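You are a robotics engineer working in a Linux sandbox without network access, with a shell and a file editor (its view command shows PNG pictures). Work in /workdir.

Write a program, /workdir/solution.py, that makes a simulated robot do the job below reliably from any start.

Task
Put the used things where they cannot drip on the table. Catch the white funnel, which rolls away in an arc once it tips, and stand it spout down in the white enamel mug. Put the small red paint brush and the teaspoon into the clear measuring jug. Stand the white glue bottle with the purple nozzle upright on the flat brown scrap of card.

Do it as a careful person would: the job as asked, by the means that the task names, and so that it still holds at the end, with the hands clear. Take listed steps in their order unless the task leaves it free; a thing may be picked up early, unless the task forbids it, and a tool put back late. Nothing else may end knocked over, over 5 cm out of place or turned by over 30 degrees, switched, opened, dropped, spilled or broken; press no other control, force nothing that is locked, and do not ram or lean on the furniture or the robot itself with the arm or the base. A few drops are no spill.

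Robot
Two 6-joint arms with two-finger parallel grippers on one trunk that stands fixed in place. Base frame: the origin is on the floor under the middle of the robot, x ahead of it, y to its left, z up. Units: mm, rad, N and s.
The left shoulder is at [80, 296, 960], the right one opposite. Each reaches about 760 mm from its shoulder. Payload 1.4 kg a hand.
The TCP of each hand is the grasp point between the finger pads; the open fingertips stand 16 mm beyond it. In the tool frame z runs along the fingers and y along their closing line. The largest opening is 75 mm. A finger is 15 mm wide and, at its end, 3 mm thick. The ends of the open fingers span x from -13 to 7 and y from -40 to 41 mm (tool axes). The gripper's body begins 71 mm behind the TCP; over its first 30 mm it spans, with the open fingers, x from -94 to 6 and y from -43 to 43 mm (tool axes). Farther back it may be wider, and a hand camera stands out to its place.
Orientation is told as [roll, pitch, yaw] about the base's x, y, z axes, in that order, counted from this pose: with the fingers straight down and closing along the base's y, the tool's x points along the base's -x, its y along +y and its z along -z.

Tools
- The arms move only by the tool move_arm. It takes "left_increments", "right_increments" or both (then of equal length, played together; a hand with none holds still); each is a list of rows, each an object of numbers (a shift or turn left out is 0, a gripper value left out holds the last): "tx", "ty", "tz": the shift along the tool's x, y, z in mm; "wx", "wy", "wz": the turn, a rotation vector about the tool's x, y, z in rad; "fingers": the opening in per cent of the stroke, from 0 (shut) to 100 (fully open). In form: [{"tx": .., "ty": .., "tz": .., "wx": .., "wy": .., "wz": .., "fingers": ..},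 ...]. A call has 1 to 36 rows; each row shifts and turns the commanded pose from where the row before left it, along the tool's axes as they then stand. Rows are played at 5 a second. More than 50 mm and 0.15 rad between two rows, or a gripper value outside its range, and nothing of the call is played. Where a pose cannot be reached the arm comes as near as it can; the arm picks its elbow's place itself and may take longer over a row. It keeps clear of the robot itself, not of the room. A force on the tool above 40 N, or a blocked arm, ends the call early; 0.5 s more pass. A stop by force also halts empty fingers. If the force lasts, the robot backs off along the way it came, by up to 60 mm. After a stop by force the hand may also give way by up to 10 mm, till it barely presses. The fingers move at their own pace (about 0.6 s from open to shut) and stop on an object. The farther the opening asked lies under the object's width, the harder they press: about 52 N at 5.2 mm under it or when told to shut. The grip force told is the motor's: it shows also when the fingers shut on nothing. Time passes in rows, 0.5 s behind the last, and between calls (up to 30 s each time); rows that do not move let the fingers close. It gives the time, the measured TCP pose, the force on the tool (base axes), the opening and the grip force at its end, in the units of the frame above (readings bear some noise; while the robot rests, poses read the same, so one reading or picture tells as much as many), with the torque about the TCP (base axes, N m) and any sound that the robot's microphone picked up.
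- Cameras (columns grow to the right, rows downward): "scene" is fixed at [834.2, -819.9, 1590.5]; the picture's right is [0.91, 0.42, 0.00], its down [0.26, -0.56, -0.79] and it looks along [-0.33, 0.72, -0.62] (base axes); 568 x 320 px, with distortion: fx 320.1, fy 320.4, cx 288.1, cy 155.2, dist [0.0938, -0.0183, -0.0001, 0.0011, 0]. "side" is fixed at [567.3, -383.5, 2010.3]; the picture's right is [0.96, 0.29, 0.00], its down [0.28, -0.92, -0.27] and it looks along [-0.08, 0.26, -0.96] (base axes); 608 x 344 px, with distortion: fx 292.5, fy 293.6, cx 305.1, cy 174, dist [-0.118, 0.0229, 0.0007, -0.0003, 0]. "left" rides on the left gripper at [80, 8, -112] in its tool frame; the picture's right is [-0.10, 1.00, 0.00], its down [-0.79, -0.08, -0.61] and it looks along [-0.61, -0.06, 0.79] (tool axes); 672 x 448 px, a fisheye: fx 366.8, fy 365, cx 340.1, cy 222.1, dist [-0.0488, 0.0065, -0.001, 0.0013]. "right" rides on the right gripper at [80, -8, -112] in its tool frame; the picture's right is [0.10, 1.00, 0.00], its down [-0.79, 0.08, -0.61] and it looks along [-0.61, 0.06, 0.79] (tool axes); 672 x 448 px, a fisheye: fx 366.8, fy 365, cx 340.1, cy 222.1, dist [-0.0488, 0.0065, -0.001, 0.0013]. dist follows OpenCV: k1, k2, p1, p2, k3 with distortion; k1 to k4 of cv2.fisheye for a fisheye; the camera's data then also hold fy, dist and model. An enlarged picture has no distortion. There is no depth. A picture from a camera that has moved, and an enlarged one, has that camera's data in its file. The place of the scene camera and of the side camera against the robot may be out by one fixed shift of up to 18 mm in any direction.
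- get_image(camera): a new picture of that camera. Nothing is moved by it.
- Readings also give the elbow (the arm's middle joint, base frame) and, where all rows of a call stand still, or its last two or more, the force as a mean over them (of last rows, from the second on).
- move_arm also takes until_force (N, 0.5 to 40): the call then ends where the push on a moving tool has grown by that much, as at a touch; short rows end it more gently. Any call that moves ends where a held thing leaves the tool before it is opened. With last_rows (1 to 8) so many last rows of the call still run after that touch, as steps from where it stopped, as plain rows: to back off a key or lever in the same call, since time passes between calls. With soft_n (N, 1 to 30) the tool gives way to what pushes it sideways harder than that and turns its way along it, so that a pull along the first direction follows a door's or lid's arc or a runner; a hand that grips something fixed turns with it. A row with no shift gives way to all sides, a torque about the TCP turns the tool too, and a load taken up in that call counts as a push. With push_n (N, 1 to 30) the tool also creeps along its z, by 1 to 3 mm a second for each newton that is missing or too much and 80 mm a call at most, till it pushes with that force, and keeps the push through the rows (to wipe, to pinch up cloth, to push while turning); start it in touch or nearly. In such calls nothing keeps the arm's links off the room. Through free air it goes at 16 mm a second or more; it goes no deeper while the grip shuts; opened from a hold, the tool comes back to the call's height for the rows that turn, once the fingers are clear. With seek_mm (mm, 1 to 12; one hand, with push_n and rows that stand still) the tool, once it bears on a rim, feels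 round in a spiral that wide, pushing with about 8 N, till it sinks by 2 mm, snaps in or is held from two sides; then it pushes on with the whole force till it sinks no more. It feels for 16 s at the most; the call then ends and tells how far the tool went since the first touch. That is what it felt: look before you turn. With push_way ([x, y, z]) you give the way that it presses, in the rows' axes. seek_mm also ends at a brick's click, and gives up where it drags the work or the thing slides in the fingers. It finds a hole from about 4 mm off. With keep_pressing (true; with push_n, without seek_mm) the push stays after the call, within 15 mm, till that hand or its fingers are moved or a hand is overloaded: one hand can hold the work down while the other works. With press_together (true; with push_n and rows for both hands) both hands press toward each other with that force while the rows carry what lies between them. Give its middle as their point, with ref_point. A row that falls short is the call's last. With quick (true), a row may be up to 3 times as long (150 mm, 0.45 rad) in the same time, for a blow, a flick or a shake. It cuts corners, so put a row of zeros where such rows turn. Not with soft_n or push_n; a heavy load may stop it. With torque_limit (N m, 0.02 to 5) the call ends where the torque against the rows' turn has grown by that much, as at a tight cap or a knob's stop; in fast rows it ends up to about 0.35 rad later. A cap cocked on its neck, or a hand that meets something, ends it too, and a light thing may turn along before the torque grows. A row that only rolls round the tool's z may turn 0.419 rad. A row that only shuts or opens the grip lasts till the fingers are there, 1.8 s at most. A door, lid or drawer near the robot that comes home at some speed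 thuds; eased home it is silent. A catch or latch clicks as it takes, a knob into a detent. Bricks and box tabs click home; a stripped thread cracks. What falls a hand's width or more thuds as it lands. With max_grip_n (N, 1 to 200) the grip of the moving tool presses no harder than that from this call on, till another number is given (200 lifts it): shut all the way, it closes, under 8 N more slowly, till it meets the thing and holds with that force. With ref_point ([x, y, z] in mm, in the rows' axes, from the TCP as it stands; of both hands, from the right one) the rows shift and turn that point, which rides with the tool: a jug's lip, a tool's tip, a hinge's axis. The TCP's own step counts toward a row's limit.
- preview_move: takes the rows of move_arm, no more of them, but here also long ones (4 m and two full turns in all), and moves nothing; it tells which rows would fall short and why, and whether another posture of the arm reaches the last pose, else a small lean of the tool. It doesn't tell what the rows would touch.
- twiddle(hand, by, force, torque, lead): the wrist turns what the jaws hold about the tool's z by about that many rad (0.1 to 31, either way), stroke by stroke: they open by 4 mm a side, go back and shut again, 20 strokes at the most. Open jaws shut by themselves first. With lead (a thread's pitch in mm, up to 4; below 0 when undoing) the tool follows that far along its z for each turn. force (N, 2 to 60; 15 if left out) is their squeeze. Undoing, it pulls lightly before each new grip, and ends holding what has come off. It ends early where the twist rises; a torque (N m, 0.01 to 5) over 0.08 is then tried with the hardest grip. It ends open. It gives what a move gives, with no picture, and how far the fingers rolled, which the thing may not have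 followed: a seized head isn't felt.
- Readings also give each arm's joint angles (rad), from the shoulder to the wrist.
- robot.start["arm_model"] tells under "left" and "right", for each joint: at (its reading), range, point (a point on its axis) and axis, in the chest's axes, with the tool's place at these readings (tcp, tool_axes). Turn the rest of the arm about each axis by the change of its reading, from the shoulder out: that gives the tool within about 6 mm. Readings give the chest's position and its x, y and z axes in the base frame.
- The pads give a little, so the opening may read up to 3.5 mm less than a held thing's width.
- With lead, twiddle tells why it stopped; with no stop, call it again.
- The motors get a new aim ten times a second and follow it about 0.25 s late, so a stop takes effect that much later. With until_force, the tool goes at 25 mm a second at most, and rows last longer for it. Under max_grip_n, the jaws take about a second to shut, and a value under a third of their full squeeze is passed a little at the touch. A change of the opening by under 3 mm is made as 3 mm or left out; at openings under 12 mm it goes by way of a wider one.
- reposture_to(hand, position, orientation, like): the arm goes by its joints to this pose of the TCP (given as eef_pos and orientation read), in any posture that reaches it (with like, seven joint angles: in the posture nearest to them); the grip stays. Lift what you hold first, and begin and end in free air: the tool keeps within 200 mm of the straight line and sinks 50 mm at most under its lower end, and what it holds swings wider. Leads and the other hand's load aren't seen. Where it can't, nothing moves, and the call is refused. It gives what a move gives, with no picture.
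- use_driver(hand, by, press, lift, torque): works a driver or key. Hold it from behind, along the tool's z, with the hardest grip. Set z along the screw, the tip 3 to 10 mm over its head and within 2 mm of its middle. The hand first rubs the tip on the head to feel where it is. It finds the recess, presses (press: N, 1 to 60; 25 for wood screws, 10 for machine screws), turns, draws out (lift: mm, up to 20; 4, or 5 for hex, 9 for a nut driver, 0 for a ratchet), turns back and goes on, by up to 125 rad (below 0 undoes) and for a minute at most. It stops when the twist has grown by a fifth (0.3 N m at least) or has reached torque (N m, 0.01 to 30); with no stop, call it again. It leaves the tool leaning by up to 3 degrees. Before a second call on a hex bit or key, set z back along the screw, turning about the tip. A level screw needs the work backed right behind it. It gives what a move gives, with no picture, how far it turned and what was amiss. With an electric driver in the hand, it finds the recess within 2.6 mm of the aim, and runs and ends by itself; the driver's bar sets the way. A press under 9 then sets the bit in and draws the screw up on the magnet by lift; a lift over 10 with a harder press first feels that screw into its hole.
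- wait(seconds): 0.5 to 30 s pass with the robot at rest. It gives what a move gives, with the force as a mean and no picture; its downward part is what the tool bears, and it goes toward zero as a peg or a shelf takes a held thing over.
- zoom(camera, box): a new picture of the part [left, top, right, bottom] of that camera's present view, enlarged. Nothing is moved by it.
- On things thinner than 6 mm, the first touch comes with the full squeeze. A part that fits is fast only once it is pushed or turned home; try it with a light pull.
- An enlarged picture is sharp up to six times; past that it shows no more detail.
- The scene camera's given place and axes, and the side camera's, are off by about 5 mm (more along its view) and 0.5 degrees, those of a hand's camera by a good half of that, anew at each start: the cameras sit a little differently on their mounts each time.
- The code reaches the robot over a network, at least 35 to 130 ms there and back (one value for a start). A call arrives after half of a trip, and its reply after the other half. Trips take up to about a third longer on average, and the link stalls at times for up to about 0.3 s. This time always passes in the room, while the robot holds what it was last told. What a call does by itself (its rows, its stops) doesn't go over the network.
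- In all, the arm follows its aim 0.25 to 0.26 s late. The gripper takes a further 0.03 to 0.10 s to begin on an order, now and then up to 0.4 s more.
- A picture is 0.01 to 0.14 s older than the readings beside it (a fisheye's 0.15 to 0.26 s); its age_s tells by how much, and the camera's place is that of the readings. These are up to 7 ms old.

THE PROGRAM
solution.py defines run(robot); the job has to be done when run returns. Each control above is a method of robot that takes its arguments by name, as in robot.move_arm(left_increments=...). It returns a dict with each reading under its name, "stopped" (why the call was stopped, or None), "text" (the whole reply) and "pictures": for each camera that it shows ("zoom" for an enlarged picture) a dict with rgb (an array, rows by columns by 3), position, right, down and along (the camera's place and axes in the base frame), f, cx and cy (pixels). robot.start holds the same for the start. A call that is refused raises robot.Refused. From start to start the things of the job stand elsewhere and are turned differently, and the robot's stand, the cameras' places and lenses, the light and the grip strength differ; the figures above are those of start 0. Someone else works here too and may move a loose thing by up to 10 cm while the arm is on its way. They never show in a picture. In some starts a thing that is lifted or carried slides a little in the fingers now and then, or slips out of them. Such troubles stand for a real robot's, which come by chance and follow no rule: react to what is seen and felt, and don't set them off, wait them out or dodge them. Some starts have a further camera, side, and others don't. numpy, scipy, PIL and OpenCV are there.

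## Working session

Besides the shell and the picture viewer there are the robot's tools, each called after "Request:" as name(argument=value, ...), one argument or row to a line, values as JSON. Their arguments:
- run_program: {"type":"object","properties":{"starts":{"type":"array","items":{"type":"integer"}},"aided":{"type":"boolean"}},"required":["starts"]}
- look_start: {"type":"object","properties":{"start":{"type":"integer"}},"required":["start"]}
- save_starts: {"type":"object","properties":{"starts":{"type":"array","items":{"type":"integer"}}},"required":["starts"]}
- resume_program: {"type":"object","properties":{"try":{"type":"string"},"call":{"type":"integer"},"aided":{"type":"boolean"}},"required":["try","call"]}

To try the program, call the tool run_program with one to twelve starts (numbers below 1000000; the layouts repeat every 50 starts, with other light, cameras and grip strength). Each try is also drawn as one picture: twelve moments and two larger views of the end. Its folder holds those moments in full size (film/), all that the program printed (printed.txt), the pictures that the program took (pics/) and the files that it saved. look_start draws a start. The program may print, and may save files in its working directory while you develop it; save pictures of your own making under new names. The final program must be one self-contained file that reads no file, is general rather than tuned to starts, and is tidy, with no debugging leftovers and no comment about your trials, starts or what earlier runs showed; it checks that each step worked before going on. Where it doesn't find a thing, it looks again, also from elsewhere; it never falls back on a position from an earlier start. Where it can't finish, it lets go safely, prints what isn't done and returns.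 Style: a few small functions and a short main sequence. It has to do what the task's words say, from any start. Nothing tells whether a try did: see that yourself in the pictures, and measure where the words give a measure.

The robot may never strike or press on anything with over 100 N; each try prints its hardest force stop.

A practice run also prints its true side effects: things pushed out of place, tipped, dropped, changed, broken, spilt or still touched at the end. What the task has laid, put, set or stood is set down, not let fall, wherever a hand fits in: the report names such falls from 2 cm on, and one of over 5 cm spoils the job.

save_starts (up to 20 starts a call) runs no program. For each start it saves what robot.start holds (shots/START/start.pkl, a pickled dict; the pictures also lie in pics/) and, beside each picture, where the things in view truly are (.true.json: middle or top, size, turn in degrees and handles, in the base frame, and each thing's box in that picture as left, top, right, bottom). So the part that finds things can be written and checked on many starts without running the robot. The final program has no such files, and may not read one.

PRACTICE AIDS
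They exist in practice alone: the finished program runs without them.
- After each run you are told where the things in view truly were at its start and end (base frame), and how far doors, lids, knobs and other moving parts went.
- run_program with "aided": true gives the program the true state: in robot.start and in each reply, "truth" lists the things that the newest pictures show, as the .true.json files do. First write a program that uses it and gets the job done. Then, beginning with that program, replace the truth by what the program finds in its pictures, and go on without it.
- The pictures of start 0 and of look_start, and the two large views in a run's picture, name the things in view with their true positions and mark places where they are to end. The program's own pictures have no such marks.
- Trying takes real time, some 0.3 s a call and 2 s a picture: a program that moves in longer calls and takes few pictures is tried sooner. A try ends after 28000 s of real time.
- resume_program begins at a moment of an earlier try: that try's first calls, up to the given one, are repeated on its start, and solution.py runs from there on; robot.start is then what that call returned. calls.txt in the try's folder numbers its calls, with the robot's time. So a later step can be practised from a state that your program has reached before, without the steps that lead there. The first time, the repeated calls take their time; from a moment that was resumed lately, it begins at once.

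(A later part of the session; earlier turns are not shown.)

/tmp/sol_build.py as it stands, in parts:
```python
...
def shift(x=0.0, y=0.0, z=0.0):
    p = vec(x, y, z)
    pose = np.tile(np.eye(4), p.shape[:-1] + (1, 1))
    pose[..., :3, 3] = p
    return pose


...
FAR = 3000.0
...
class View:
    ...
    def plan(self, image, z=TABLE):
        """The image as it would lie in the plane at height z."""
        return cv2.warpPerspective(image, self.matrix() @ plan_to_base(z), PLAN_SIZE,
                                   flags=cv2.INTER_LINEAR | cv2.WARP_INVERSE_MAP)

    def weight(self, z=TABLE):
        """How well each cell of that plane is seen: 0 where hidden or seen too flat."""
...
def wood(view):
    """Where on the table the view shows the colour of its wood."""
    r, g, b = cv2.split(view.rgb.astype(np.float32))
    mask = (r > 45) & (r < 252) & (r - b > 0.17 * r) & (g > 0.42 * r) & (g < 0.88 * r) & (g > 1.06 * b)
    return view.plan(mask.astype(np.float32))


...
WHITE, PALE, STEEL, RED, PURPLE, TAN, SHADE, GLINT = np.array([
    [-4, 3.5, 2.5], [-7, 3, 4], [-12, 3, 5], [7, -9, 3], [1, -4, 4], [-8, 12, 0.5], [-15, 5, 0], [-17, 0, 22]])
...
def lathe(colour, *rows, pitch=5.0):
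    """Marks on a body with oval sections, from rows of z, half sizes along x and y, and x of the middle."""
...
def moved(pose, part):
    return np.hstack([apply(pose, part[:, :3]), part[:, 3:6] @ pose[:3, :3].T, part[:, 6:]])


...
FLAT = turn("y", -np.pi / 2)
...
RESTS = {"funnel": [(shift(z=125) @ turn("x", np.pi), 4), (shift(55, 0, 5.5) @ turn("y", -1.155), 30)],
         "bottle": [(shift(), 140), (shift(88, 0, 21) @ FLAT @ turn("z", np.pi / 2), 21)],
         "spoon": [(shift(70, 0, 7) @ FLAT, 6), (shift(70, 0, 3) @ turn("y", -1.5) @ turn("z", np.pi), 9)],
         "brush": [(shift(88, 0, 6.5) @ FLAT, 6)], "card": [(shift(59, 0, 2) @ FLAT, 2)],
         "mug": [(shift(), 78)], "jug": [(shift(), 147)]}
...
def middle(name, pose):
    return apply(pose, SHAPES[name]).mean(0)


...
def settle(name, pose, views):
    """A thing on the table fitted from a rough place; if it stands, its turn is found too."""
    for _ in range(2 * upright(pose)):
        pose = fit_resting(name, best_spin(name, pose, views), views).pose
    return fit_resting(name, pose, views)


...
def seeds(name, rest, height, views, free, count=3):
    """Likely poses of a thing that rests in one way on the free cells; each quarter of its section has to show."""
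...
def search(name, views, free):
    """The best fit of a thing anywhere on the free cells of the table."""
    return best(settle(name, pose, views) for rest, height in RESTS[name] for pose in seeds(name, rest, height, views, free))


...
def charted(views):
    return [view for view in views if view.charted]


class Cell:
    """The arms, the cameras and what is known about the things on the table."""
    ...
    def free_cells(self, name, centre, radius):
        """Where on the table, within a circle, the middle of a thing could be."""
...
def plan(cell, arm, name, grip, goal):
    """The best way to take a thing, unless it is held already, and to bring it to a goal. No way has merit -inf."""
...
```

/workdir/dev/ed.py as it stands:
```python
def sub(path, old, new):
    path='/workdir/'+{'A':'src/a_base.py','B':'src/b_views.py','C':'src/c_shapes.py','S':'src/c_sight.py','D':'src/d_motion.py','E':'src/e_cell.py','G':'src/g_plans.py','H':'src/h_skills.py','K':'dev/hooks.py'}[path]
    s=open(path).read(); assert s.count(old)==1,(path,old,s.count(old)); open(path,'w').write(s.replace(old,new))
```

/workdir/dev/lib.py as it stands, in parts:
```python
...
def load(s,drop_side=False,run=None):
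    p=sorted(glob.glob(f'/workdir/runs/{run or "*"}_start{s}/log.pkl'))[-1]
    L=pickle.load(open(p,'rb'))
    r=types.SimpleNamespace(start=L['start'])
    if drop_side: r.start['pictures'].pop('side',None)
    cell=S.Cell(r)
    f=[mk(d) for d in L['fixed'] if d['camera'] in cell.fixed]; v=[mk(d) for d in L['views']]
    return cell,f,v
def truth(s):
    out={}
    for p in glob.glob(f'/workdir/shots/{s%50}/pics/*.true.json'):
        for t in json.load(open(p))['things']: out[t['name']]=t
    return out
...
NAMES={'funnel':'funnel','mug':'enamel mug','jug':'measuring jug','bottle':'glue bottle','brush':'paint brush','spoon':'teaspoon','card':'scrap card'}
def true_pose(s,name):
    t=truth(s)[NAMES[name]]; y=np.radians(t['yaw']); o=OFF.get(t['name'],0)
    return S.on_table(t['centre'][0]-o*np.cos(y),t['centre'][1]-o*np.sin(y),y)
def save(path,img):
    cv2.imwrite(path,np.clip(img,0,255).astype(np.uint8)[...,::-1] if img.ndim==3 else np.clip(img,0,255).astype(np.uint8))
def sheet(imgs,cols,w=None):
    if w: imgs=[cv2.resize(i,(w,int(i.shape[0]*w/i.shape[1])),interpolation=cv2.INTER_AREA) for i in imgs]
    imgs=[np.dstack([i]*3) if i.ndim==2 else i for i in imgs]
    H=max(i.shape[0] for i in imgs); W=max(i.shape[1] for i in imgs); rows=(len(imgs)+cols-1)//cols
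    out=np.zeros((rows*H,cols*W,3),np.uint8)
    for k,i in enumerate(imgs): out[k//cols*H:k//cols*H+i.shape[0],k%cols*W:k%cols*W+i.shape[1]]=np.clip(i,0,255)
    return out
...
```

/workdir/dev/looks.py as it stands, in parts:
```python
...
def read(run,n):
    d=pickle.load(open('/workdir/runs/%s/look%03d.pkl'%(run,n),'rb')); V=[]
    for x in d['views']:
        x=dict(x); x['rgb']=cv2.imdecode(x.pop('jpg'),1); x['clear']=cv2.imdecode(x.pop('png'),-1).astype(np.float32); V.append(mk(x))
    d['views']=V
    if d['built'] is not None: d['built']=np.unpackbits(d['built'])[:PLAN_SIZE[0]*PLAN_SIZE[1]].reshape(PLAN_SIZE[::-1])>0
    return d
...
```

View /workdir/runs/020_start26/film.png

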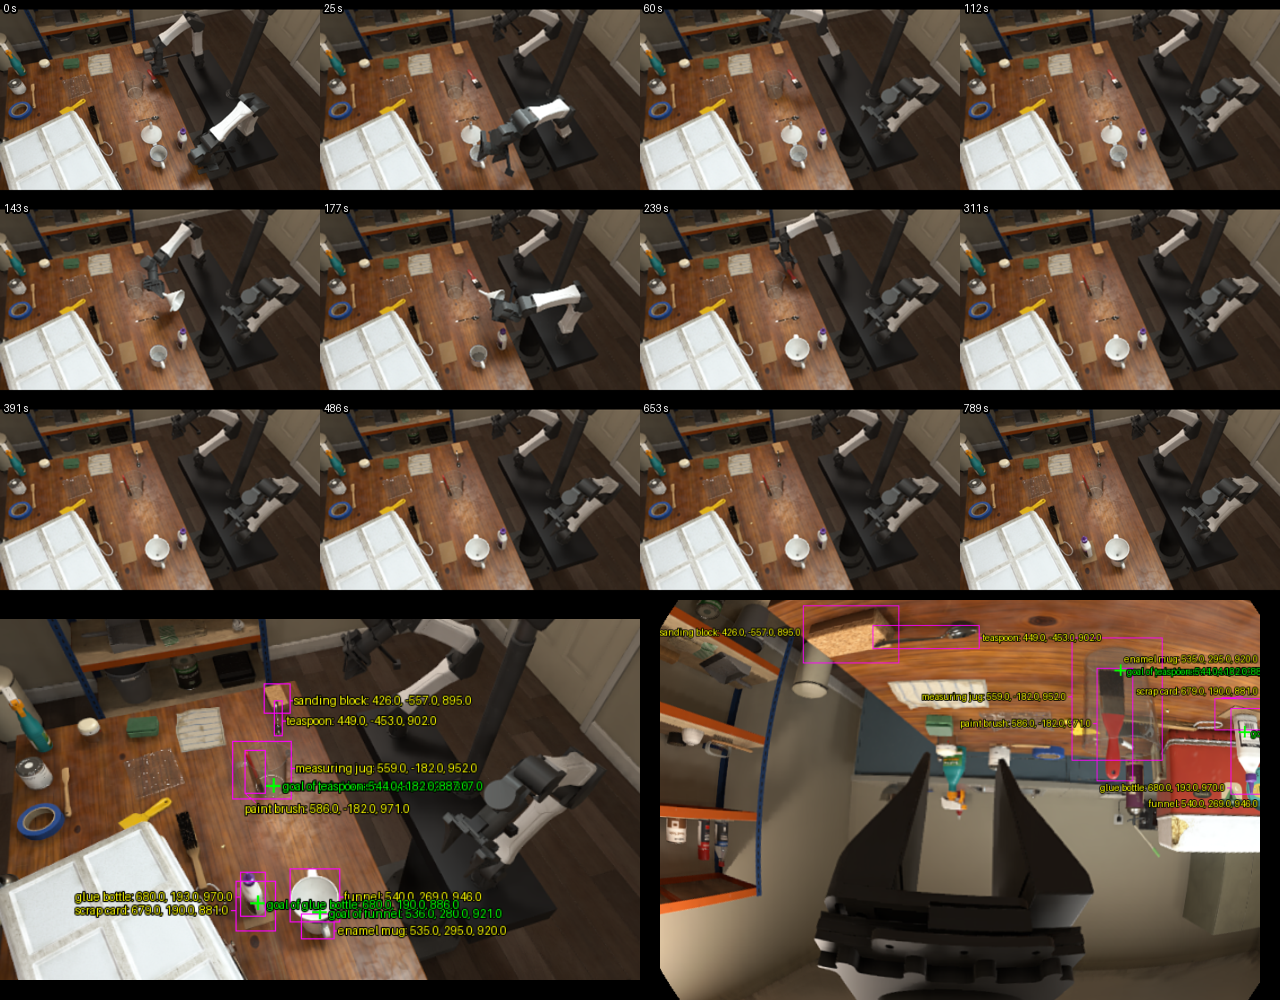

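```bash
cd /workdir/runs; head -1 020_start26/log.txt; tail -qn1 020_*/log.txt; grep -n -E "TROUBLE|plan spoon|IN_PLACE|locate (spoon)|hold spoon" 020_start26/log.txt | head -40 | cut -c1-200; python - <<'E'
import json,glob,collections
c=collections.defaultdict(list)
for s in range(50):
    seen={}
    for p in glob.glob(f'/workdir/shots/{s}/pics/*.true.json'):
        for t in json.load(open(p))['things']: seen[t['name']]=t
    for n,t in seen.items():
        if n not in('funnel','enamel mug','measuring jug','glue bottle','paint brush','teaspoon'): c[n].append((tuple(t['centre']),t.get('size'),t.get('yaw')))
for n,l in c.items(): print(n,len(l),l[0],sorted(set(x[0] for x in l))[:20])
E
```

```text
   0    0 /workdir/runs/020_start26
 549  766 END rss MB 427
 789  938 END rss MB 417
 454  606 END rss MB 422
 459  639 END rss MB 424
 527  720 END rss MB 422
 779  886 END rss MB 428
21:  81  215    locate spoon 0.63 first 0.63 false 0.36 [511 31.7 887] err [-1.5 -1.0 -0.6] true tilt 0 yaw 171.0 low 0
89: 217  355 IN_PLACE funnel True best 0.59 err [-2.5 -2.6 0.5] true tilt 180 yaw -102.0 low 4 est tilt 1
95: 220  361    locate spoon 0.57  moved 0.6 err [-2.1 -1.1 -0.6] true tilt 0 yaw 171.0 low 0
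140: 294  424 IN_PLACE brush True best 0.57 err [0.3 -0.8 0.8] true tilt 82 yaw -180.0 low 3 est tilt 7
145: 297  431    locate spoon 0.58  moved 0.0 err [-2.1 -1.1 -0.6] true tilt 0 yaw 171.0 low 0
149: 297  440  plan spoon left by_handle 50 18.13 tool z [0.7 -0.1 -0.7] [0.3 -0.6 -0.7] down [394 -21.4 888] [0.5 -0.9 0.0]
150: 297  443  plan spoon right by_handle 50 22.47 tool z [0.7 -0.0 -0.7] [-0.1 -0.7 -0.7] down [483 -383 888] [-0.3 -1.0 0.0]
155: 321  452    locate spoon 0.69  moved 3.7 err [1.4 -2.3 -0.6] true tilt 0 yaw 171.0 low 0
159: 325  457    locate spoon 0.66  moved 3.2 err [2.4 -5.3 -0.6] true tilt 0 yaw 171.0 low 0
166: 338  466    hold spoon w 6.60 m 0.77 0.76 change [-4.0 -1.0 2.6] [-0.2 0.8 -0.5] err [-1.3 -1.6 0.3] true tilt 11 yaw 172.0 low 41 est tilt 92
169: 338  469  plan spoon right by_handle 50 29.72 tool z [0.7 -0.1 -0.7] [-0.1 -0.7 -0.7] down [482 -383 888] [-0.3 -1.0 0.0]
173: 352  480    hold spoon w 6.60 m 0.77 0.73 change [-1.0 -1.3 3.8] [0.9 -1.5 -0.6] err [-0.1 -1.3 -1.6] true tilt 17 yaw 75.0 low 45 est tilt 89
178: 361  488    hold spoon w 1.10 m 0.42 0.40 0.44 0.46 0.49 0.41 0.49 0.46 change [-1.8 -0.2 -1.3] [0.2 0.2 -0.2] err [0.9 -1.8 6.6] true tilt 87 yaw 82.0 low 9 est tilt 90
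186: 378  514    locate spoon 0.48 first 0.48 false 0.26 moved 8.1 err [2.9 2.6 -15.3] true tilt 18 yaw 82.0 low -6
190: 378  520  plan spoon right by_handle jug 17.75 tool z [0.1 -0.0 -1.0] [0.7 -0.6 -0.4] down [525 -170 897] [0.3 -0.3 0.9]
195: 398  533    locate spoon 0.66  moved 2.6 err [2.5 0.0 -15.3] true tilt 18 yaw 82.0 low -6
197: 403  536 !! TROUBLE in reach : something is in the way of the right arm
205: 414  560    locate spoon 0.48 first 0.48 false 0.28 moved 1.5 err [2.7 1.5 -15.3] true tilt 17 yaw 82.0 low -6
209: 414  563  plan spoon right by_handle jug 17.39 tool z [0.1 -0.0 -1.0] [0.6 0.6 -0.5] down [507 -197 899] [0.4 0.3 0.9]
214: 434  577    locate spoon 0.66  moved 1.5 err [2.2 3.0 -15.3] true tilt 17 yaw 82.0 low -6
216: 439  581 !! TROUBLE in reach : something is in the way of the right arm
224: 450  601    locate spoon 0.47 first 0.47 false 0.24 moved 1.1 err [2.8 1.9 -15.3] true tilt 17 yaw 82.0 low -6
228: 450  606  plan spoon right by_handle jug 15.97 tool z [0.1 -0.0 -1.0] [0.6 0.6 -0.5] down [507 -196 900] [0.4 0.3 0.9]
233: 468  618    locate spoon 0.67  moved 1.6 err [2.2 0.4 -15.3] true tilt 17 yaw 82.0 low -6
235: 476  623 !! TROUBLE in reach : something is in the way of the right arm
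243: 486  642    locate spoon 0.48 first 0.48 false 0.24 moved 0.9 err [2.8 1.2 -15.3] true tilt 17 yaw 82.0 low -6
247: 486  645  plan spoon right by_handle jug 5.02 tool z [0.1 0.0 -1.0] [0.6 -0.7 -0.4] down [544 -182 905] [0.2 -0.3 0.9]
252: 505  656    locate spoon 0.65  moved 1.5 err [1.9 -0.2 -15.3] true tilt 17 yaw 82.0 low -6
256: 512  664    locate spoon 0.63  moved 0.9 err [2.6 0.5 -15.3] true tilt 17 yaw 82.0 low -6
258: 516  666 !! TROUBLE in reach : something is in the way of the right arm
266: 526  685    locate spoon 0.47 first 0.47 false 0.39 moved 4.1 err [0.9 2.6 -15.3] true tilt 17 yaw 79.0 low -5
270: 526  689  plan spoon right by_handle jug 19.68 tool z [0.1 0.0 -1.0] [0.6 -0.6 -0.5] down [530 -172 893] [0.3 -0.3 0.9]
275: 546  700    locate spoon 0.65  moved 3.1 err [1.4 -0.6 -15.3] true tilt 17 yaw 79.0 low -5
277: 553  705 !! TROUBLE in reach : something is in the way of the right arm
285: 563  723    locate spoon 0.47 first 0.47 false 0.28 moved 2.9 err [1.4 1.3 -15.3] true tilt 17 yaw 79.0 low -5
289: 563  726  plan spoon right by_handle jug 20.42 tool z [0.1 0.0 -1.0] [0.4 0.7 -0.6] down [517 -208 893] [0.3 0.4 0.8]
294: 584  737    locate spoon 0.63  moved 1.8 err [2.0 -0.5 -15.3] true tilt 17 yaw 79.0 low -5
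296: 591  741 !! TROUBLE in reach : something is in the way of the right arm
304: 601  761    locate spoon 0.46 first 0.46 false 0.26 moved 2.7 err [0.6 2.1 -15.3] true tilt 17 yaw 78.0 low -6
308: 601  766  plan spoon right by_handle jug 16.96 tool z [0.1 0.1 -1.0] [0.6 0.7 -0.4] down [527 -182 900] [0.2 0.2 1.0]
scrap card 50 ((729.0, 40.0, 881.0), [120.0, 80.0, 3.0], -90.0) [(679.0, 90.0, 881.0), (679.0, 140.0, 881.0), (679.0, 190.0, 881.0), (729.0, -60.0, 881.0), (729.0, 40.0, 881.0), (729.0, 90.0, 881.0), (729.0, 140.0, 881.0), (729.0, 190.0, 881.0), (729.0, 240.0, 881.0)]
sanding block 49 ((480.0, -700.0, 895.0), [110.0, 62.0, 30.0], -90.0) [(430.0, -650.0, 895.0), (430.0, -600.0, 895.0), (430.0, -550.0, 895.0), (480.0, -700.0, 895.0), (480.0, -650.0, 895.0), (480.0, -600.0, 895.0), (480.0, -550.0, 895.0), (480.0, -500.0, 895.0)]
cotton rag 2 ((711.0, -500.0, 881.0), None, None) [(711.0, -500.0, 881.0)]
```

```bash
cd /workdir/runs; grep -n -E "TROUBLE|plan spoon|IN_PLACE|locate (spoon|jug)|hold spoon|SOUND|CARRY|PICK" 020_start49/log.txt | tail -n +8 | head -30 | cut -c1-200; echo; grep -n -E "TROUBLE|plan (spoon|brush)|IN_PLACE|locate (jug)|hold (spoon|brush)|SOUND|SET_D" 020_start7/log.txt | cut -c1-200
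```

```text
96: 211  362    locate spoon 0.68  moved 1.3 err [-0.2 -6.0 -0.6] true tilt 0 yaw -42.0 low 0
98: 211  362 PICK_UP brush
117: 242  388 CARRY brush
125: 256  404    locate jug 0.55  moved 3.7 err [-4.8 -10.3 1.5] true tilt 0 yaw -79.0 low 0
133: 277  420 IN_PLACE brush True best 0.58 err [-3.4 -3.7 3.2] true tilt 79 yaw 179.0 low 3 est tilt 12
136: 280  427    locate jug 0.52  moved 2.3 err [-2.5 -6.9 1.5] true tilt 0 yaw -81.0 low 0
138: 280  428    locate spoon 0.68  moved 0.5 err [-0.5 -5.6 -0.6] true tilt 0 yaw -42.0 low 0
140: 280  428 PICK_UP spoon
142: 280  431  plan spoon right by_handle jug 15.62 tool z [0.3 -0.3 -0.9] [0.9 -0.2 -0.4] down [727 -443 899] [0.0 0.1 1.0]
147: 296  439    locate spoon 0.72  moved 1.5 err [-1.1 -4.1 -0.6] true tilt 0 yaw -42.0 low 0
151: 301  443    locate spoon 0.70  moved 1.0 err [-0.4 -4.9 -0.6] true tilt 0 yaw -42.0 low 0
158: 313  452    hold spoon w 7.70 m 0.71 0.74 change [-1.5 -1.2 5.6] [0.1 -3.3 0.1] err [-1.7 -4.4 0.9] true tilt 13 yaw -42.0 low 24 est tilt 86
159: 313  452 CARRY spoon
161: 313  454  plan spoon right by_handle jug 23.09 tool z [0.3 -0.3 -0.9] [0.9 -0.2 -0.5] down [730 -423 898] [-0.0 -0.0 1.0]
163: 320  461    SOUND heard thud
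164: 323  461 !! TROUBLE in send : the right arm stopped: stopped in row 10 (right hand): the held thing left the tool; the commanded pose is now the measured one
183: 400  538 IN_PLACE spoon False best 0.61 err [-4.3 -5.0 0.4] true tilt 176 yaw 113.0 low -3 est tilt 86
185: 413  551    locate jug 0.53  moved 0.2 err [-2.6 -7.2 1.5] true tilt 0 yaw -81.0 low 0
187: 413  551    locate spoon 0.55  moved 1.5 err [-3.9 -6.4 0.4] true tilt 176 yaw 113.0 low -3
189: 413  552 PICK_UP spoon
191: 413  552 !! TROUBLE in choose : no way to move the spoon
194: 418  563    locate jug 0.53  moved 0.0 err [-2.6 -7.1 1.5] true tilt 0 yaw -81.0 low 0
196: 418  563    locate spoon 0.54  moved 0.3 err [-3.9 -6.7 0.4] true tilt 176 yaw 113.0 low -3
198: 418  563 PICK_UP spoon
200: 418  564 !! TROUBLE in choose : no way to move the spoon
203: 422  573    locate jug 0.53  moved 0.0 err [-2.6 -7.1 1.5] true tilt 0 yaw -81.0 low 0
205: 422  573    locate spoon 0.54  moved 1.4 err [-3.2 -7.9 0.4] true tilt 176 yaw 113.0 low -3
207: 422  573 PICK_UP spoon
209: 422  574 !! TROUBLE in choose : no way to move the spoon
212: 427  584    locate jug 0.53  moved 0.0 err [-2.6 -7.1 1.5] true tilt 0 yaw -81.0 low 0

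18:  83  168    locate jug 0.57 first 0.57 false 0.32 [591 -227 958] err [-1.6 8.6 1.5] true tilt 0 yaw 160.0 low 0
79: 196  370 SET_DOWN ('left', 'by_rim', 'mug')
89: 220  390 IN_PLACE funnel True best 0.51 err [-7.3 6.8 1.9] true tilt 180 yaw -66.0 low 4 est tilt 1
92: 224  400    locate jug 0.61  moved 0.0 err [-1.6 8.6 1.5] true tilt 0 yaw 160.0 low 0
99: 224  402  plan brush right by_handle jug -4.37 tool z [0.5 -0.0 -0.9] [0.4 0.9 -0.4] down [603 -254 897] [-0.0 -0.2 1.0]
100: 224  405  plan brush right by_handle 50 28.33 tool z [0.0 -0.0 -1.0] [0.0 0.0 -1.0] down [493 -368 888] [-0.3 -0.9 0.0]
116: 251  424    hold brush w 23.80 m 0.67 0.67 change [-1.0 -0.9 1.2] [0.0 -0.1 2.3] err [0.2 7.2 -0.5] true tilt 1 yaw -12.0 low 48 est tilt 90
119: 251  425  plan brush right by_handle 50 30.30 tool z [0.0 -0.0 -1.0] [0.0 0.0 -1.0] down [483 -368 888] [-0.4 -0.9 0.0]
123: 260  434    hold brush w 23.60 m 0.68 0.66 change [-2.4 0.2 2.8] [-0.1 1.7 -0.4] err [1.8 4.3 -0.9] true tilt 4 yaw 69.0 low 42 est tilt 88
124: 260  434 SET_DOWN ('right', 'by_handle', None)
128: 266  441    hold brush w 23.60 m 0.61 0.61 change [-0.6 0.1 0.9] [-0.2 0.0 0.2] err [2.7 4.9 -3.2] true tilt 2 yaw 69.0 low 21 est tilt 90
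134: 280  458    locate jug 0.61  moved 0.0 err [-1.6 8.6 1.5] true tilt 0 yaw 160.0 low 0
141: 280  463  plan brush right by_handle jug 25.37 tool z [0.0 0.1 -1.0] [1.0 0.1 -0.2] down [618 -231 889] [0.1 0.0 1.0]
157: 310  484    hold brush w 23.60 m 0.72 0.72 change [1.4 -0.3 -0.5] [-0.1 0.1 0.7] err [1.6 4.1 -0.1] true tilt 1 yaw 67.0 low 49 est tilt 90
160: 310  488  plan brush right by_handle jug 30.26 tool z [0.1 0.0 -1.0] [1.0 0.1 -0.2] down [617 -231 888] [0.1 0.0 1.0]
162: 317  492 !! TROUBLE in send : the right arm stopped: stopped in row 6 (right hand): the held thing left the tool; the commanded pose is now the measured one
181: 397  558 IN_PLACE brush False best 0.65 err [2.6 4.4 -0.5] true tilt 0 yaw 71.0 low 0 est tilt 90
183: 410  572    locate jug 0.61  moved 0.0 err [-1.6 8.6 1.5] true tilt 0 yaw 160.0 low 0
190: 410  576  plan brush right by_handle jug 26.70 tool z [0.0 0.0 -1.0] [1.0 0.1 -0.2] down [618 -231 888] [0.1 0.0 1.0]
206: 442  599    hold brush w 23.60 m 0.72 0.72 change [-0.0 -0.4 -0.7] [0.0 0.3 0.2] err [2.0 4.8 0.3] true tilt 1 yaw 70.0 low 49 est tilt 90
209: 442  606  plan brush right by_handle jug 30.39 tool z [0.0 0.0 -1.0] [1.0 0.1 -0.1] down [618 -231 888] [0.1 0.0 1.0]
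214: 457  618    hold brush w 23.60 m 0.62 0.62 change [-0.6 -0.2 -1.3] [0.2 -1.1 0.0] err [2.3 7.0 3.4] true tilt 84 yaw 175.0 low 166 est tilt 5
215: 457  618    locate jug 0.55  moved 0.0 err [-1.6 8.6 1.5] true tilt 0 yaw 160.0 low 0
216: 457  618 SET_DOWN ('right', 'by_handle', 'jug')
223: 478  634 IN_PLACE brush True best 0.54 err [1.5 8.6 1.6] true tilt 76 yaw -177.0 low 3 est tilt 14
226: 482  644    locate jug 0.59  moved 0.0 err [-1.6 8.6 1.5] true tilt 0 yaw 160.0 low 0
232: 482  649  plan spoon left by_handle jug -40.63 tool z [0.3 -0.3 -0.9] [0.7 -0.6 -0.3] down [582 -205 906] [0.0 0.0 1.0]
233: 482  654  plan spoon left by_handle 50 19.79 tool z [-0.0 -0.3 -1.0] [0.2 -0.3 -1.0] down [466 -141 888] [-0.5 0.9 0.0]
234: 482  655  plan spoon right by_handle 50 25.16 tool z [0.0 0.4 -0.9] [-0.1 -0.4 -0.9] down [483 -385 888] [-0.4 -0.9 0.0]
248: 525  684 !! TROUBLE in send : the right arm stopped: stopped in row 7 (right hand): the held thing left the tool; the commanded pose is now the measured one
267: 606  738 IN_PLACE spoon False best 0.62 err [-2.8 3.7 -0.6] true tilt 0 yaw -98.0 low 0 est tilt 90
269: 619  749    locate jug 0.59  moved 0.0 err [-1.6 8.6 1.5] true tilt 0 yaw 160.0 low 0
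275: 619  755  plan spoon right by_handle jug -1.56 tool z [0.0 0.2 -1.0] [0.6 0.8 -0.2] down [594 -246 911] [0.3 0.4 0.9]
276: 619  761  plan spoon left by_handle 50 19.94 tool z [-0.1 -0.7 -0.8] [0.3 -0.6 -0.8] down [466 -141 888] [-0.5 0.9 0.0]
277: 619  765  plan spoon right by_handle 50 27.06 tool z [0.1 0.2 -1.0] [0.1 0.2 -1.0] down [439 -516 888] [0.3 0.9 0.0]
293: 656  783    hold spoon w 7.90 m 0.58 0.60 change [0.5 -0.9 -0.7] [-0.0 1.4 0.1] err [-1.9 4.6 2.4] true tilt 3 yaw -98.0 low 45 est tilt 92
296: 656  785  plan spoon right by_handle jug 5.19 tool z [0.0 0.2 -1.0] [0.7 -0.7 -0.2] down [592 -220 908] [0.3 -0.3 0.9]
301: 670  794    hold spoon w 7.90 m 0.58 0.51 change [-2.6 -0.4 -0.5] [0.0 0.6 -0.3] err [-1.8 4.1 3.8] true tilt 67 yaw 123.0 low 178 est tilt 26
302: 670  794    locate jug 0.58  moved 0.4 err [-1.4 8.2 1.5] true tilt 0 yaw 160.0 low 0
303: 670  794 SET_DOWN ('right', 'by_handle', 'jug')
311: 694  823 IN_PLACE spoon True best 0.34 err [5.1 14.0 8.8] true tilt 50 yaw 132.0 low -4 est tilt 22
347: 755  872 SET_DOWN ('left', 'by_body', 'card')
359: 779  886 IN_PLACE bottle True best 0.55 err [-3.6 9.8 -2.5] true tilt 0 yaw -16.0 low 3 est tilt 0
```

```bash
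cd /workdir/runs; for d in 01[6-9]_* 020_*; do awk -v d=$d '/fingers . 0 /{g=$1} /PICK_UP|CARRY|SET_DOWN|HAND_OVER/{ph=$3" "$4} /left the tool|no longer held/{printf "%s t+%d %s | ", d, $1-g, ph; f=1} f&&/IN_PLACE/{print $4,$5,$(NF-8),$(NF-7),$(NF-6),$(NF-5); f=0}' $d/log.txt; done; python - <<'E'
import pickle,glob,re
for d in sorted(glob.glob('/workdir/runs/01[7-9]_*')+glob.glob('/workdir/runs/020_*')):
    L=open(d+'/log.txt').read().split('\n'); last=None
    for i,l in enumerate(L):
        m=re.search(r'survey dumped (\d+)',l)
        if m and int(m[1])>1:
            t=pickle.load(open(d+'/look%03d.pkl'%int(m[1]),'rb')); n=[x for x in L[i:i+12] if 'IN_PLACE' in x]
            if n:
                nm={'funnel':'funnel','bottle':'glue bottle','brush':'paint brush','spoon':'teaspoon'}[n[0].split()[3]]; x=t['truth'].get(nm)
                if x: c=x['centre']; print(d[-11:],nm,c,x['yaw'],x['tilt'],'r %.0f'%min(((c[0]-60)**2+(c[1]-y)**2)**.5 for y in(300,-300)))
E
```

```text
016_start0 t+2  | 016_start0 t+4  | 016_start0 t+15  | 016_start0 t+2  | 016_start0 t+4  | 016_start23 t+2  | 016_start23 t+2  | 016_start39 t+4  | 017_start20 t+26 SET_DOWN ('left', | spoon True tilt 131 yaw 103.0
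017_start29 t+11 CARRY spoon | spoon False tilt 176 yaw -154.0
019_start1 t+12 CARRY brush | brush False tilt 0 yaw -81.0
019_start1 t+2 PICK_UP bottle | 019_start1 t+9 CARRY bottle | bottle False tilt 90 yaw -79.0
019_start26 t+2 PICK_UP spoon | spoon False tilt 18 yaw 122.0
019_start26 t+3 PICK_UP spoon | spoon False tilt 5 yaw 125.0
019_start41 t+1 PICK_UP spoon | spoon False tilt 18 yaw 81.0
019_start45 t+2 PICK_UP bottle | bottle False tilt 0 yaw 69.0
020_start49 t+15 CARRY spoon | spoon False tilt 176 yaw 113.0
020_start7 t+13 CARRY brush | brush False tilt 0 yaw 71.0
020_start7 t+2 PICK_UP spoon | spoon False tilt 0 yaw -98.0
/019_start1 paint brush [458.0, -335.0, 887.0] -81.0 0 r 400
/019_start1 glue bottle [615.0, 123.0, 901.0] -79.0 90 r 583
019_start26 teaspoon [423.0, -79.0, 887.0] 122.0 18 r 425
019_start26 teaspoon [429.0, -101.0, 887.0] 125.0 5 r 419
019_start41 teaspoon [500.0, -352.0, 887.0] 81.0 18 r 443
019_start45 glue bottle [377.0, 202.0, 967.0] 69.0 0 r 332
020_start49 teaspoon [798.0, -237.0, 888.0] 113.0 176 r 741
/020_start7 paint brush [446.0, -465.0, 887.0] 71.0 0 r 420
/020_start7 teaspoon [410.0, -25.0, 887.0] -98.0 0 r 445
```

```bash
cd /workdir/dev; export OMP_NUM_THREADS=1; cat > t_c.py <<'E'
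from looks import *
out=[]
for run in sys.argv[1:]:
    d=read(run,1); V=charted(d['views'])
    W=np.array([v.weight() for v in V]); P=np.array([v.plan(v.rgb) for v in V])
    mean=(P*W[...,None]).sum(0)/(W.sum(0)[...,None]+1e-3)
    nw=sum(w*(1-wood(v)) for v,w in zip(V,W))/(W.sum(0)+1e-3)
    out+=[mean[::-1,::-1],np.dstack([nw*255,nw*255,np.maximum(nw*255,d['built']*120)])[::-1,::-1]]
save('/tmp/a.png',sheet(out,2,800))
E
python t_c.py 020_start26 020_start49 020_start7 019_start13
```

```text
(no output)
```

View /tmp/a.png

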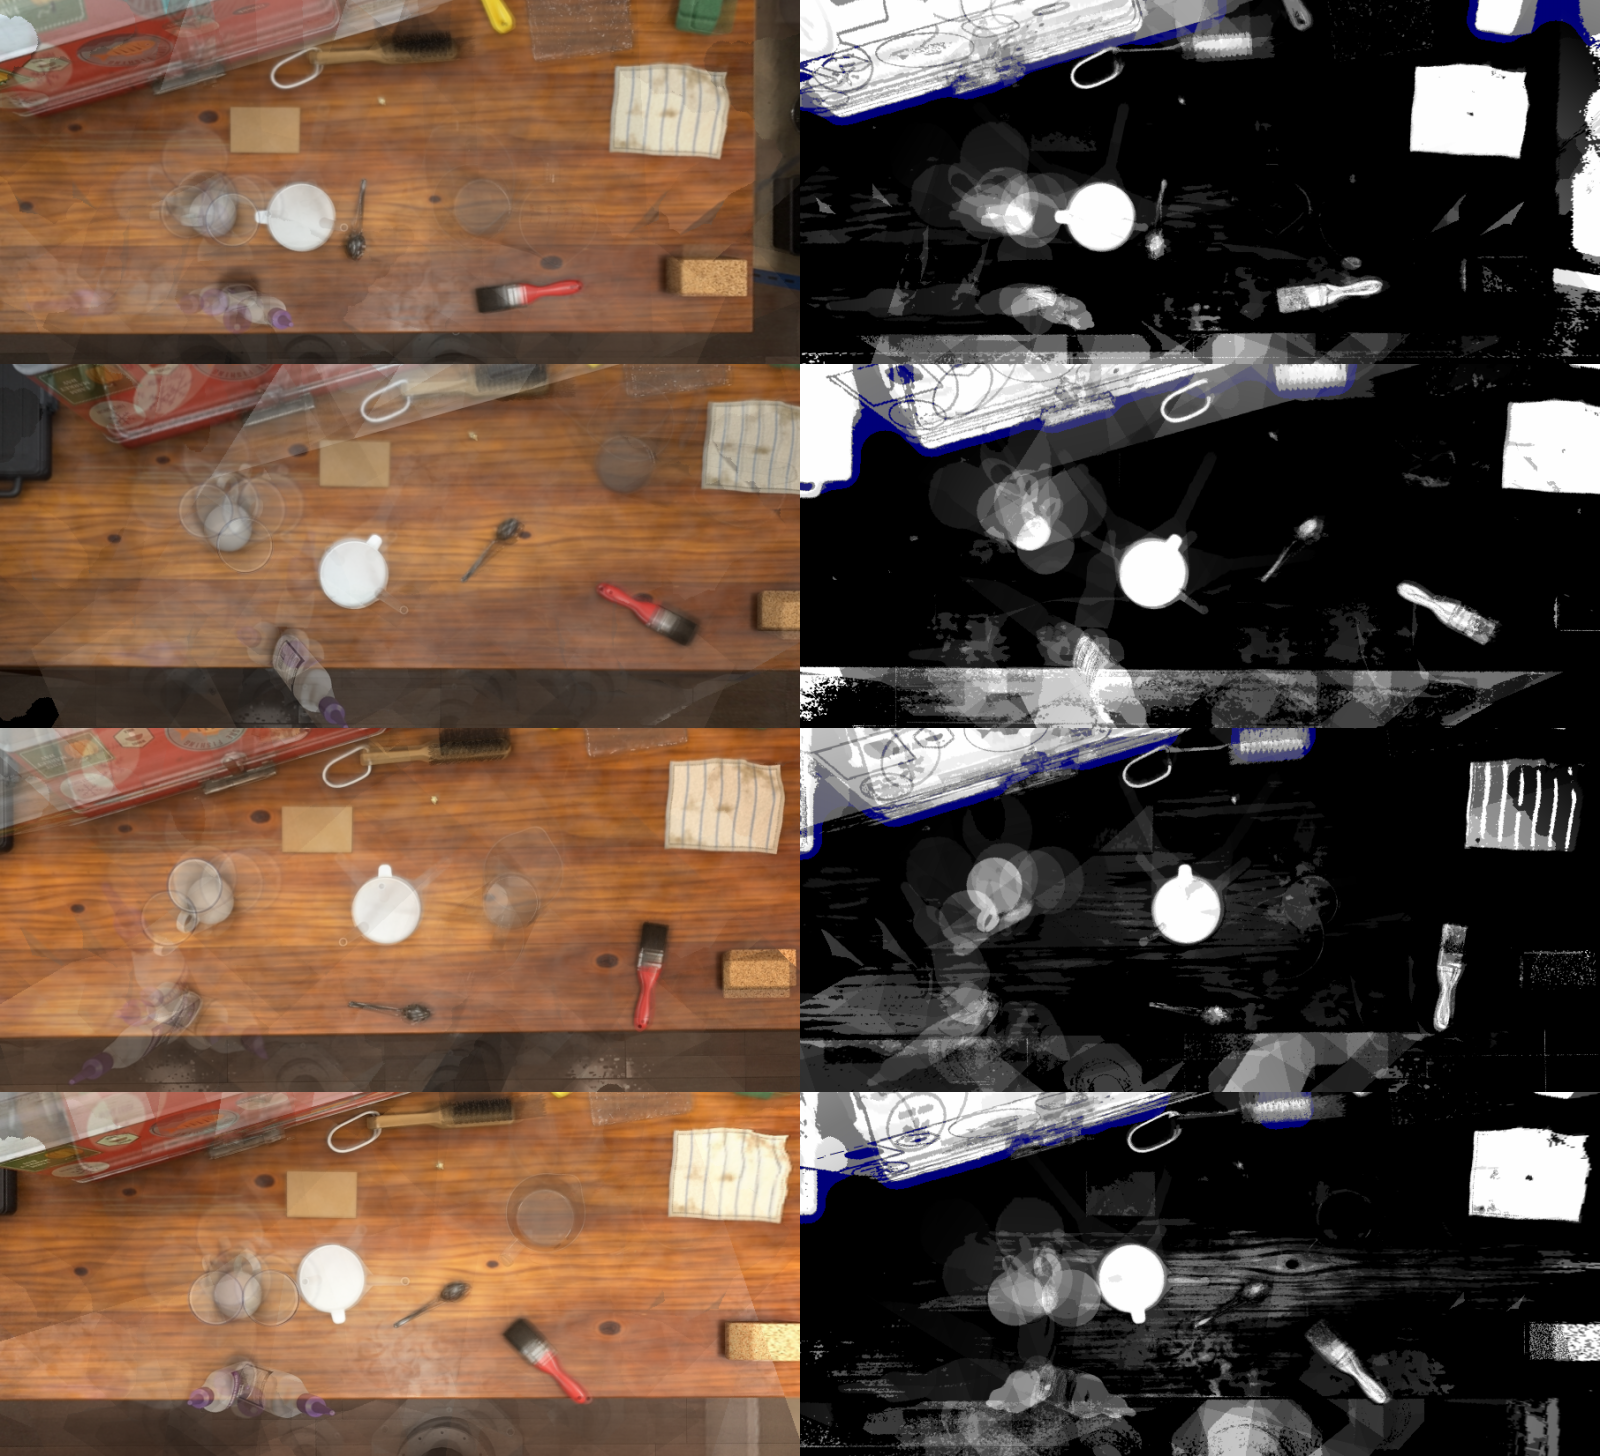

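```bash
cd /workdir/dev; export OMP_NUM_THREADS=1; python - <<'E'
from ed import sub
sub('C','''    "card": [lathe(TAN, (0, 0.5, 1), (0, 1, 39), (118, 1, 39), (118, 0.5, 1))],
''','''    "card": [sheet(118, 78, 0)],
    "block": [sheet(110, 62, x) for x in (28, 14, 0)],  # the cork sanding block, which is only in the way
''')
sub('C','''def thinned(points, pitch):''','''def sheet(length, width, x):
    return moved(shift(x), lathe(TAN, (0, 0.5, 1), (0, 1, width / 2), (length, 1, width / 2), (length, 0.5, 1)))


def thinned(points, pitch):''')
sub('C','''         "mug": [(shift(), 78)], "jug": [(shift(), 147)]}''','''         "block": [(shift(55, 0, 1) @ FLAT, 29)], "mug": [(shift(), 78)], "jug": [(shift(), 147)]}''')
E
sed -i 's/^def sheet(imgs/def sheet(imgs/' lib.py
cat > t_b.py <<'E'
from looks import *
runs=sorted(glob.glob('/workdir/runs/01[89]_*/look001.pkl')+glob.glob('/workdir/runs/020_*/look001.pkl'))
for p in runs[int(sys.argv[1])::2]:
    run=p.split('/')[-2]; s=int(run.split('start')[1]); d=read(run,1); V=d['views']
    if len(sys.argv)>2: V=[v for v in V if v.camera!='side']
    cell=Cell(types.SimpleNamespace(start=pickle.load(open(f'/workdir/shots/{s}/start.pkl','rb')))); cell.built=d['built']
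    for n in NAMES: cell.things[n]=true_pose(s,n)@RESTS[n][0][0]
    t=time.time(); free=cell.free_cells('block',0,FAR); F=[settle('block',q,charted(V)) for q in seeds('block',*RESTS['block'][0],charted(V),free)]
    print(run,truth(s).get('sanding block',{}).get('centre'),*['%.2f %s'%(f.match,middle('block',f.pose)[:2].round()) for f in F],'%.0fs'%(time.time()-t),flush=True)
E
(python t_b.py 0 & python t_b.py 1; wait)
```

```text
018_start10 [480.0, -700.0, 895.0] 0.31 [ 725. -594.] 0.16 [725.  64.] 0.31 [ 424. -598.] 3s
018_start1 [480.0, -600.0, 895.0] 0.59 [ 490. -605.] 0.31 [ 490. -571.] 0.25 [730. 106.] 4s
018_start24 [430.0, -650.0, 895.0] 0.60 [ 415. -666.] 0.31 [ 417. -616.] 0.34 [ 359. -104.] 4s
018_start15 [430.0, -650.0, 895.0] 0.50 [ 433. -660.] 0.28 [674.  73.] 0.31 [335. 251.] 4s
018_start3 [430.0, -600.0, 895.0] 0.31 [ 436. -568.] 0.51 [ 435. -616.] 0.30 [801.  60.] 4s
018_start29 [480.0, -600.0, 895.0] 0.41 [ 467. -609.] 0.28 [ 467. -575.] 0.18 [834.  86.] 4s
018_start8 [430.0, -650.0, 895.0] 0.38 [ 453. -623.] 0.27 [681.  78.] 0.35 [680. 105.] 4s
018_start42 [480.0, -700.0, 895.0] 0.33 [730.  46.] 0.23 [679. 478.] 0.16 [816. -97.] 4s
019_start13 [480.0, -650.0, 895.0] 0.59 [ 476. -661.] 0.34 [ 477. -608.] 0.26 [825.  55.] 4s
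019_start1 [480.0, -600.0, 895.0] 0.59 [ 491. -605.] 0.29 [ 491. -566.] 0.24 [730. 106.] 4s
019_start22 [480.0, -700.0, 895.0] 0.31 [723.  30.] 0.17 [570. 214.] 0.35 [ 346. -270.] 4s
019_start17 [480.0, -650.0, 895.0] 0.41 [ 497. -643.] 0.28 [ 497. -609.] 0.33 [719. 111.] 4s
019_start27 None 0.20 [ 785. -314.] 0.14 [724. 212.] 0.19 [ 802. -234.] 4s
019_start26 [430.0, -550.0, 895.0] 0.47 [ 430. -549.] 0.52 [ 429. -574.] 0.25 [ 432. -509.] 4s
019_start31 [480.0, -700.0, 895.0] 0.34 [832. -20.] 0.26 [715.  10.] 0.36 [ 712. -602.] 4s
019_start36 [480.0, -650.0, 895.0] 0.55 [ 485. -660.] 0.31 [723.  71.] 0.27 [838.  40.] 4s
019_start41 [480.0, -600.0, 895.0] 0.53 [ 485. -595.] 0.34 [ 484. -563.] 0.44 [ 485. -620.] 4s
019_start45 [430.0, -600.0, 895.0] 0.31 [ 427. -577.] 0.26 [380. 238.] 0.32 [ 666. -504.] 4s
019_start7 [480.0, -650.0, 895.0] 0.57 [ 486. -642.] 0.32 [ 485. -604.] 0.42 [ 417. -625.] 4s
019_start49 [480.0, -700.0, 895.0] 0.35 [ 715. -609.] 0.32 [360. 119.] 0.33 [721.  41.] 4s
020_start26 [430.0, -550.0, 895.0] 0.46 [ 431. -550.] 0.52 [ 430. -574.] 0.25 [ 432. -509.] 4s
020_start17 [480.0, -650.0, 895.0] 0.43 [ 499. -645.] 0.29 [ 498. -609.] 0.33 [719. 113.] 4s
020_start36 [480.0, -650.0, 895.0] 0.56 [ 485. -659.] 0.30 [724.  73.] 0.24 [839.  32.] 4s
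020_start31 [480.0, -700.0, 895.0] 0.32 [832. -20.] 0.27 [715.  10.] 0.36 [ 712. -603.] 4s
020_start7 [480.0, -650.0, 895.0] 0.56 [ 485. -643.] 0.32 [ 485. -606.] 0.41 [ 417. -625.] 4s
020_start49 [480.0, -700.0, 895.0] 0.34 [ 715. -609.] 0.34 [361. 118.] 0.33 [721.  40.] 4s
```

```bash
cd /workdir/dev; export OMP_NUM_THREADS=1; python - <<'E'
from ed import sub
sub('C','''[sheet(110, 62, x) for x in (28, 14, 0)],''','[sheet(110, 62, 29)],')
sub('C','(shift(55, 0, 1) @ FLAT, 29)','(shift(55) @ FLAT, 29)')
E
(python t_b.py 0 & python t_b.py 1; wait); echo;  (python t_b.py 0 x & python t_b.py 1 x; wait) | grep -v '^020'
```

```text
018_start10 [480.0, -700.0, 895.0] 0.25 [ 714. -589.] 0.19 [722.  53.] 0.35 [ 425. -596.] 3s
018_start1 [480.0, -600.0, 895.0] 0.67 [ 490. -605.] 0.46 [ 490. -568.] 0.25 [710. 110.] 4s
018_start24 [430.0, -650.0, 895.0] 0.67 [ 416. -657.] 0.38 [ 417. -613.] 0.30 [ 364. -102.] 4s
018_start15 [430.0, -650.0, 895.0] 0.64 [ 434. -657.] 0.24 [669.  75.] 0.33 [335. 249.] 4s
018_start3 [430.0, -600.0, 895.0] 0.36 [ 436. -567.] 0.53 [ 437. -615.] 0.32 [804.  63.] 4s
018_start29 [480.0, -600.0, 895.0] 0.65 [ 467. -608.] 0.52 [ 467. -575.] 0.21 [832.  81.] 4s
018_start8 [430.0, -650.0, 895.0] 0.45 [ 453. -619.] 0.23 [674.  82.] 0.28 [663. 108.] 4s
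018_start42 [480.0, -700.0, 895.0] 0.20 [727.  33.] 0.26 [680. 474.] 0.17 [815. -97.] 4s
019_start13 [480.0, -650.0, 895.0] 0.63 [ 478. -642.] 0.50 [ 478. -613.] 0.35 [836.  51.] 4s
019_start1 [480.0, -600.0, 895.0] 0.67 [ 490. -605.] 0.48 [ 490. -569.] 0.25 [710. 111.] 4s
019_start22 [480.0, -700.0, 895.0] 0.22 [716.  18.] 0.20 [570. 213.] 0.29 [ 349. -266.] 4s
019_start17 [480.0, -650.0, 895.0] 0.65 [ 497. -640.] 0.52 [ 497. -612.] 0.28 [711. 115.] 4s
019_start27 None 0.23 [ 785. -314.] 0.15 [730. 211.] 0.24 [ 802. -244.] 4s
019_start26 [430.0, -550.0, 895.0] 0.67 [ 431. -550.] 0.58 [ 431. -577.] 0.41 [ 432. -511.] 4s
019_start36 [480.0, -650.0, 895.0] 0.59 [ 484. -657.] 0.30 [715.  67.] 0.33 [831.  14.] 4s
019_start31 [480.0, -700.0, 895.0] 0.37 [820. -32.] 0.29 [707.  14.] 0.34 [ 707. -597.] 4s
019_start45 [430.0, -600.0, 895.0] 0.40 [ 428. -571.] 0.31 [380. 238.] 0.35 [ 653. -502.] 4s
019_start41 [480.0, -600.0, 895.0] 0.70 [ 484. -592.] 0.49 [ 484. -563.] 0.51 [ 485. -622.] 4s
019_start7 [480.0, -650.0, 895.0] 0.67 [ 485. -639.] 0.48 [ 485. -610.] 0.41 [ 417. -624.] 4s
019_start49 [480.0, -700.0, 895.0] 0.34 [ 701. -603.] 0.32 [368. 125.] 0.24 [710.  47.] 4s
020_start26 [430.0, -550.0, 895.0] 0.68 [ 431. -551.] 0.59 [ 431. -580.] 0.48 [ 432. -524.] 4s
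020_start17 [480.0, -650.0, 895.0] 0.66 [ 498. -640.] 0.51 [ 498. -611.] 0.29 [711. 117.] 4s
020_start36 [480.0, -650.0, 895.0] 0.61 [ 484. -658.] 0.31 [715.  69.] 0.30 [820.  32.] 4s
020_start31 [480.0, -700.0, 895.0] 0.34 [816. -25.] 0.30 [707.  14.] 0.33 [ 706. -597.] 4s
020_start7 [480.0, -650.0, 895.0] 0.67 [ 485. -640.] 0.46 [ 485. -611.] 0.40 [ 416. -625.] 4s
020_start49 [480.0, -700.0, 895.0] 0.31 [ 702. -603.] 0.31 [363. 121.] 0.23 [710.  47.] 4s

018_start1 [480.0, -600.0, 895.0] 0.52 [ 490. -584.] 0.24 [477. 353.] 0.68 [ 490. -604.] 4s
018_start10 [480.0, -700.0, 895.0] 0.21 [722.  53.] 0.26 [706.  32.] 0.28 [ 709. -584.] 4s
018_start15 [430.0, -650.0, 895.0] 0.64 [ 434. -648.] 0.51 [ 434. -616.] 0.31 [343. 212.] 4s
018_start24 [430.0, -650.0, 895.0] 0.69 [ 417. -656.] 0.44 [ 417. -617.] 0.30 [648.  93.] 4s
018_start29 [480.0, -600.0, 895.0] 0.65 [ 467. -608.] 0.53 [ 467. -576.] 0.12 [722. 482.] 3s
018_start3 [430.0, -600.0, 895.0] 0.27 [652. 121.] 0.31 [ 436. -567.] 0.34 [ 662. -577.] 4s
018_start42 [480.0, -700.0, 895.0] 0.58 [ 495. -654.] 0.23 [727.  65.] 0.14 [750. 349.] 4s
018_start8 [430.0, -650.0, 895.0] 0.48 [ 453. -618.] 0.23 [ 676. -536.] 0.23 [ 673. -617.] 4s
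019_start1 [480.0, -600.0, 895.0] 0.68 [ 491. -607.] 0.24 [477. 355.] 0.26 [ 710. -505.] 3s
019_start13 [480.0, -650.0, 895.0] 0.68 [ 477. -642.] 0.58 [ 478. -610.] 0.26 [697.  99.] 3s
019_start17 [480.0, -650.0, 895.0] 0.57 [ 498. -631.] 0.44 [ 497. -601.] 0.18 [738. 401.] 3s
019_start22 [480.0, -700.0, 895.0] 0.23 [527. 216.] 0.24 [432.  75.] 0.25 [432. 128.] 4s
019_start26 [430.0, -550.0, 895.0] 0.67 [ 431. -550.] 0.58 [ 431. -577.] 0.48 [ 431. -524.] 4s
019_start27 None 0.30 [370. 158.] 0.13 [730. 218.] 0.21 [723. -69.] 4s
019_start31 [480.0, -700.0, 895.0] 0.29 [707.  11.] 0.31 [383. 256.] 0.33 [ 706. -615.] 4s
019_start36 [480.0, -650.0, 895.0] 0.29 [715.  69.] 0.29 [715.  98.] 0.29 [ 706. -561.] 4s
019_start41 [480.0, -600.0, 895.0] 0.70 [ 485. -594.] 0.50 [ 484. -567.] 0.55 [ 485. -624.] 3s
019_start45 [430.0, -600.0, 895.0] 0.32 [380. 238.] 0.68 [ 428. -598.] 0.25 [ 649. -575.] 3s
019_start49 [480.0, -700.0, 895.0] 0.36 [368. 125.] 0.21 [ 720. -578.] 0.24 [ 719. -600.] 3s
019_start7 [480.0, -650.0, 895.0] 0.66 [ 487. -641.] 0.49 [ 486. -615.] 0.27 [699.  77.] 3s
```

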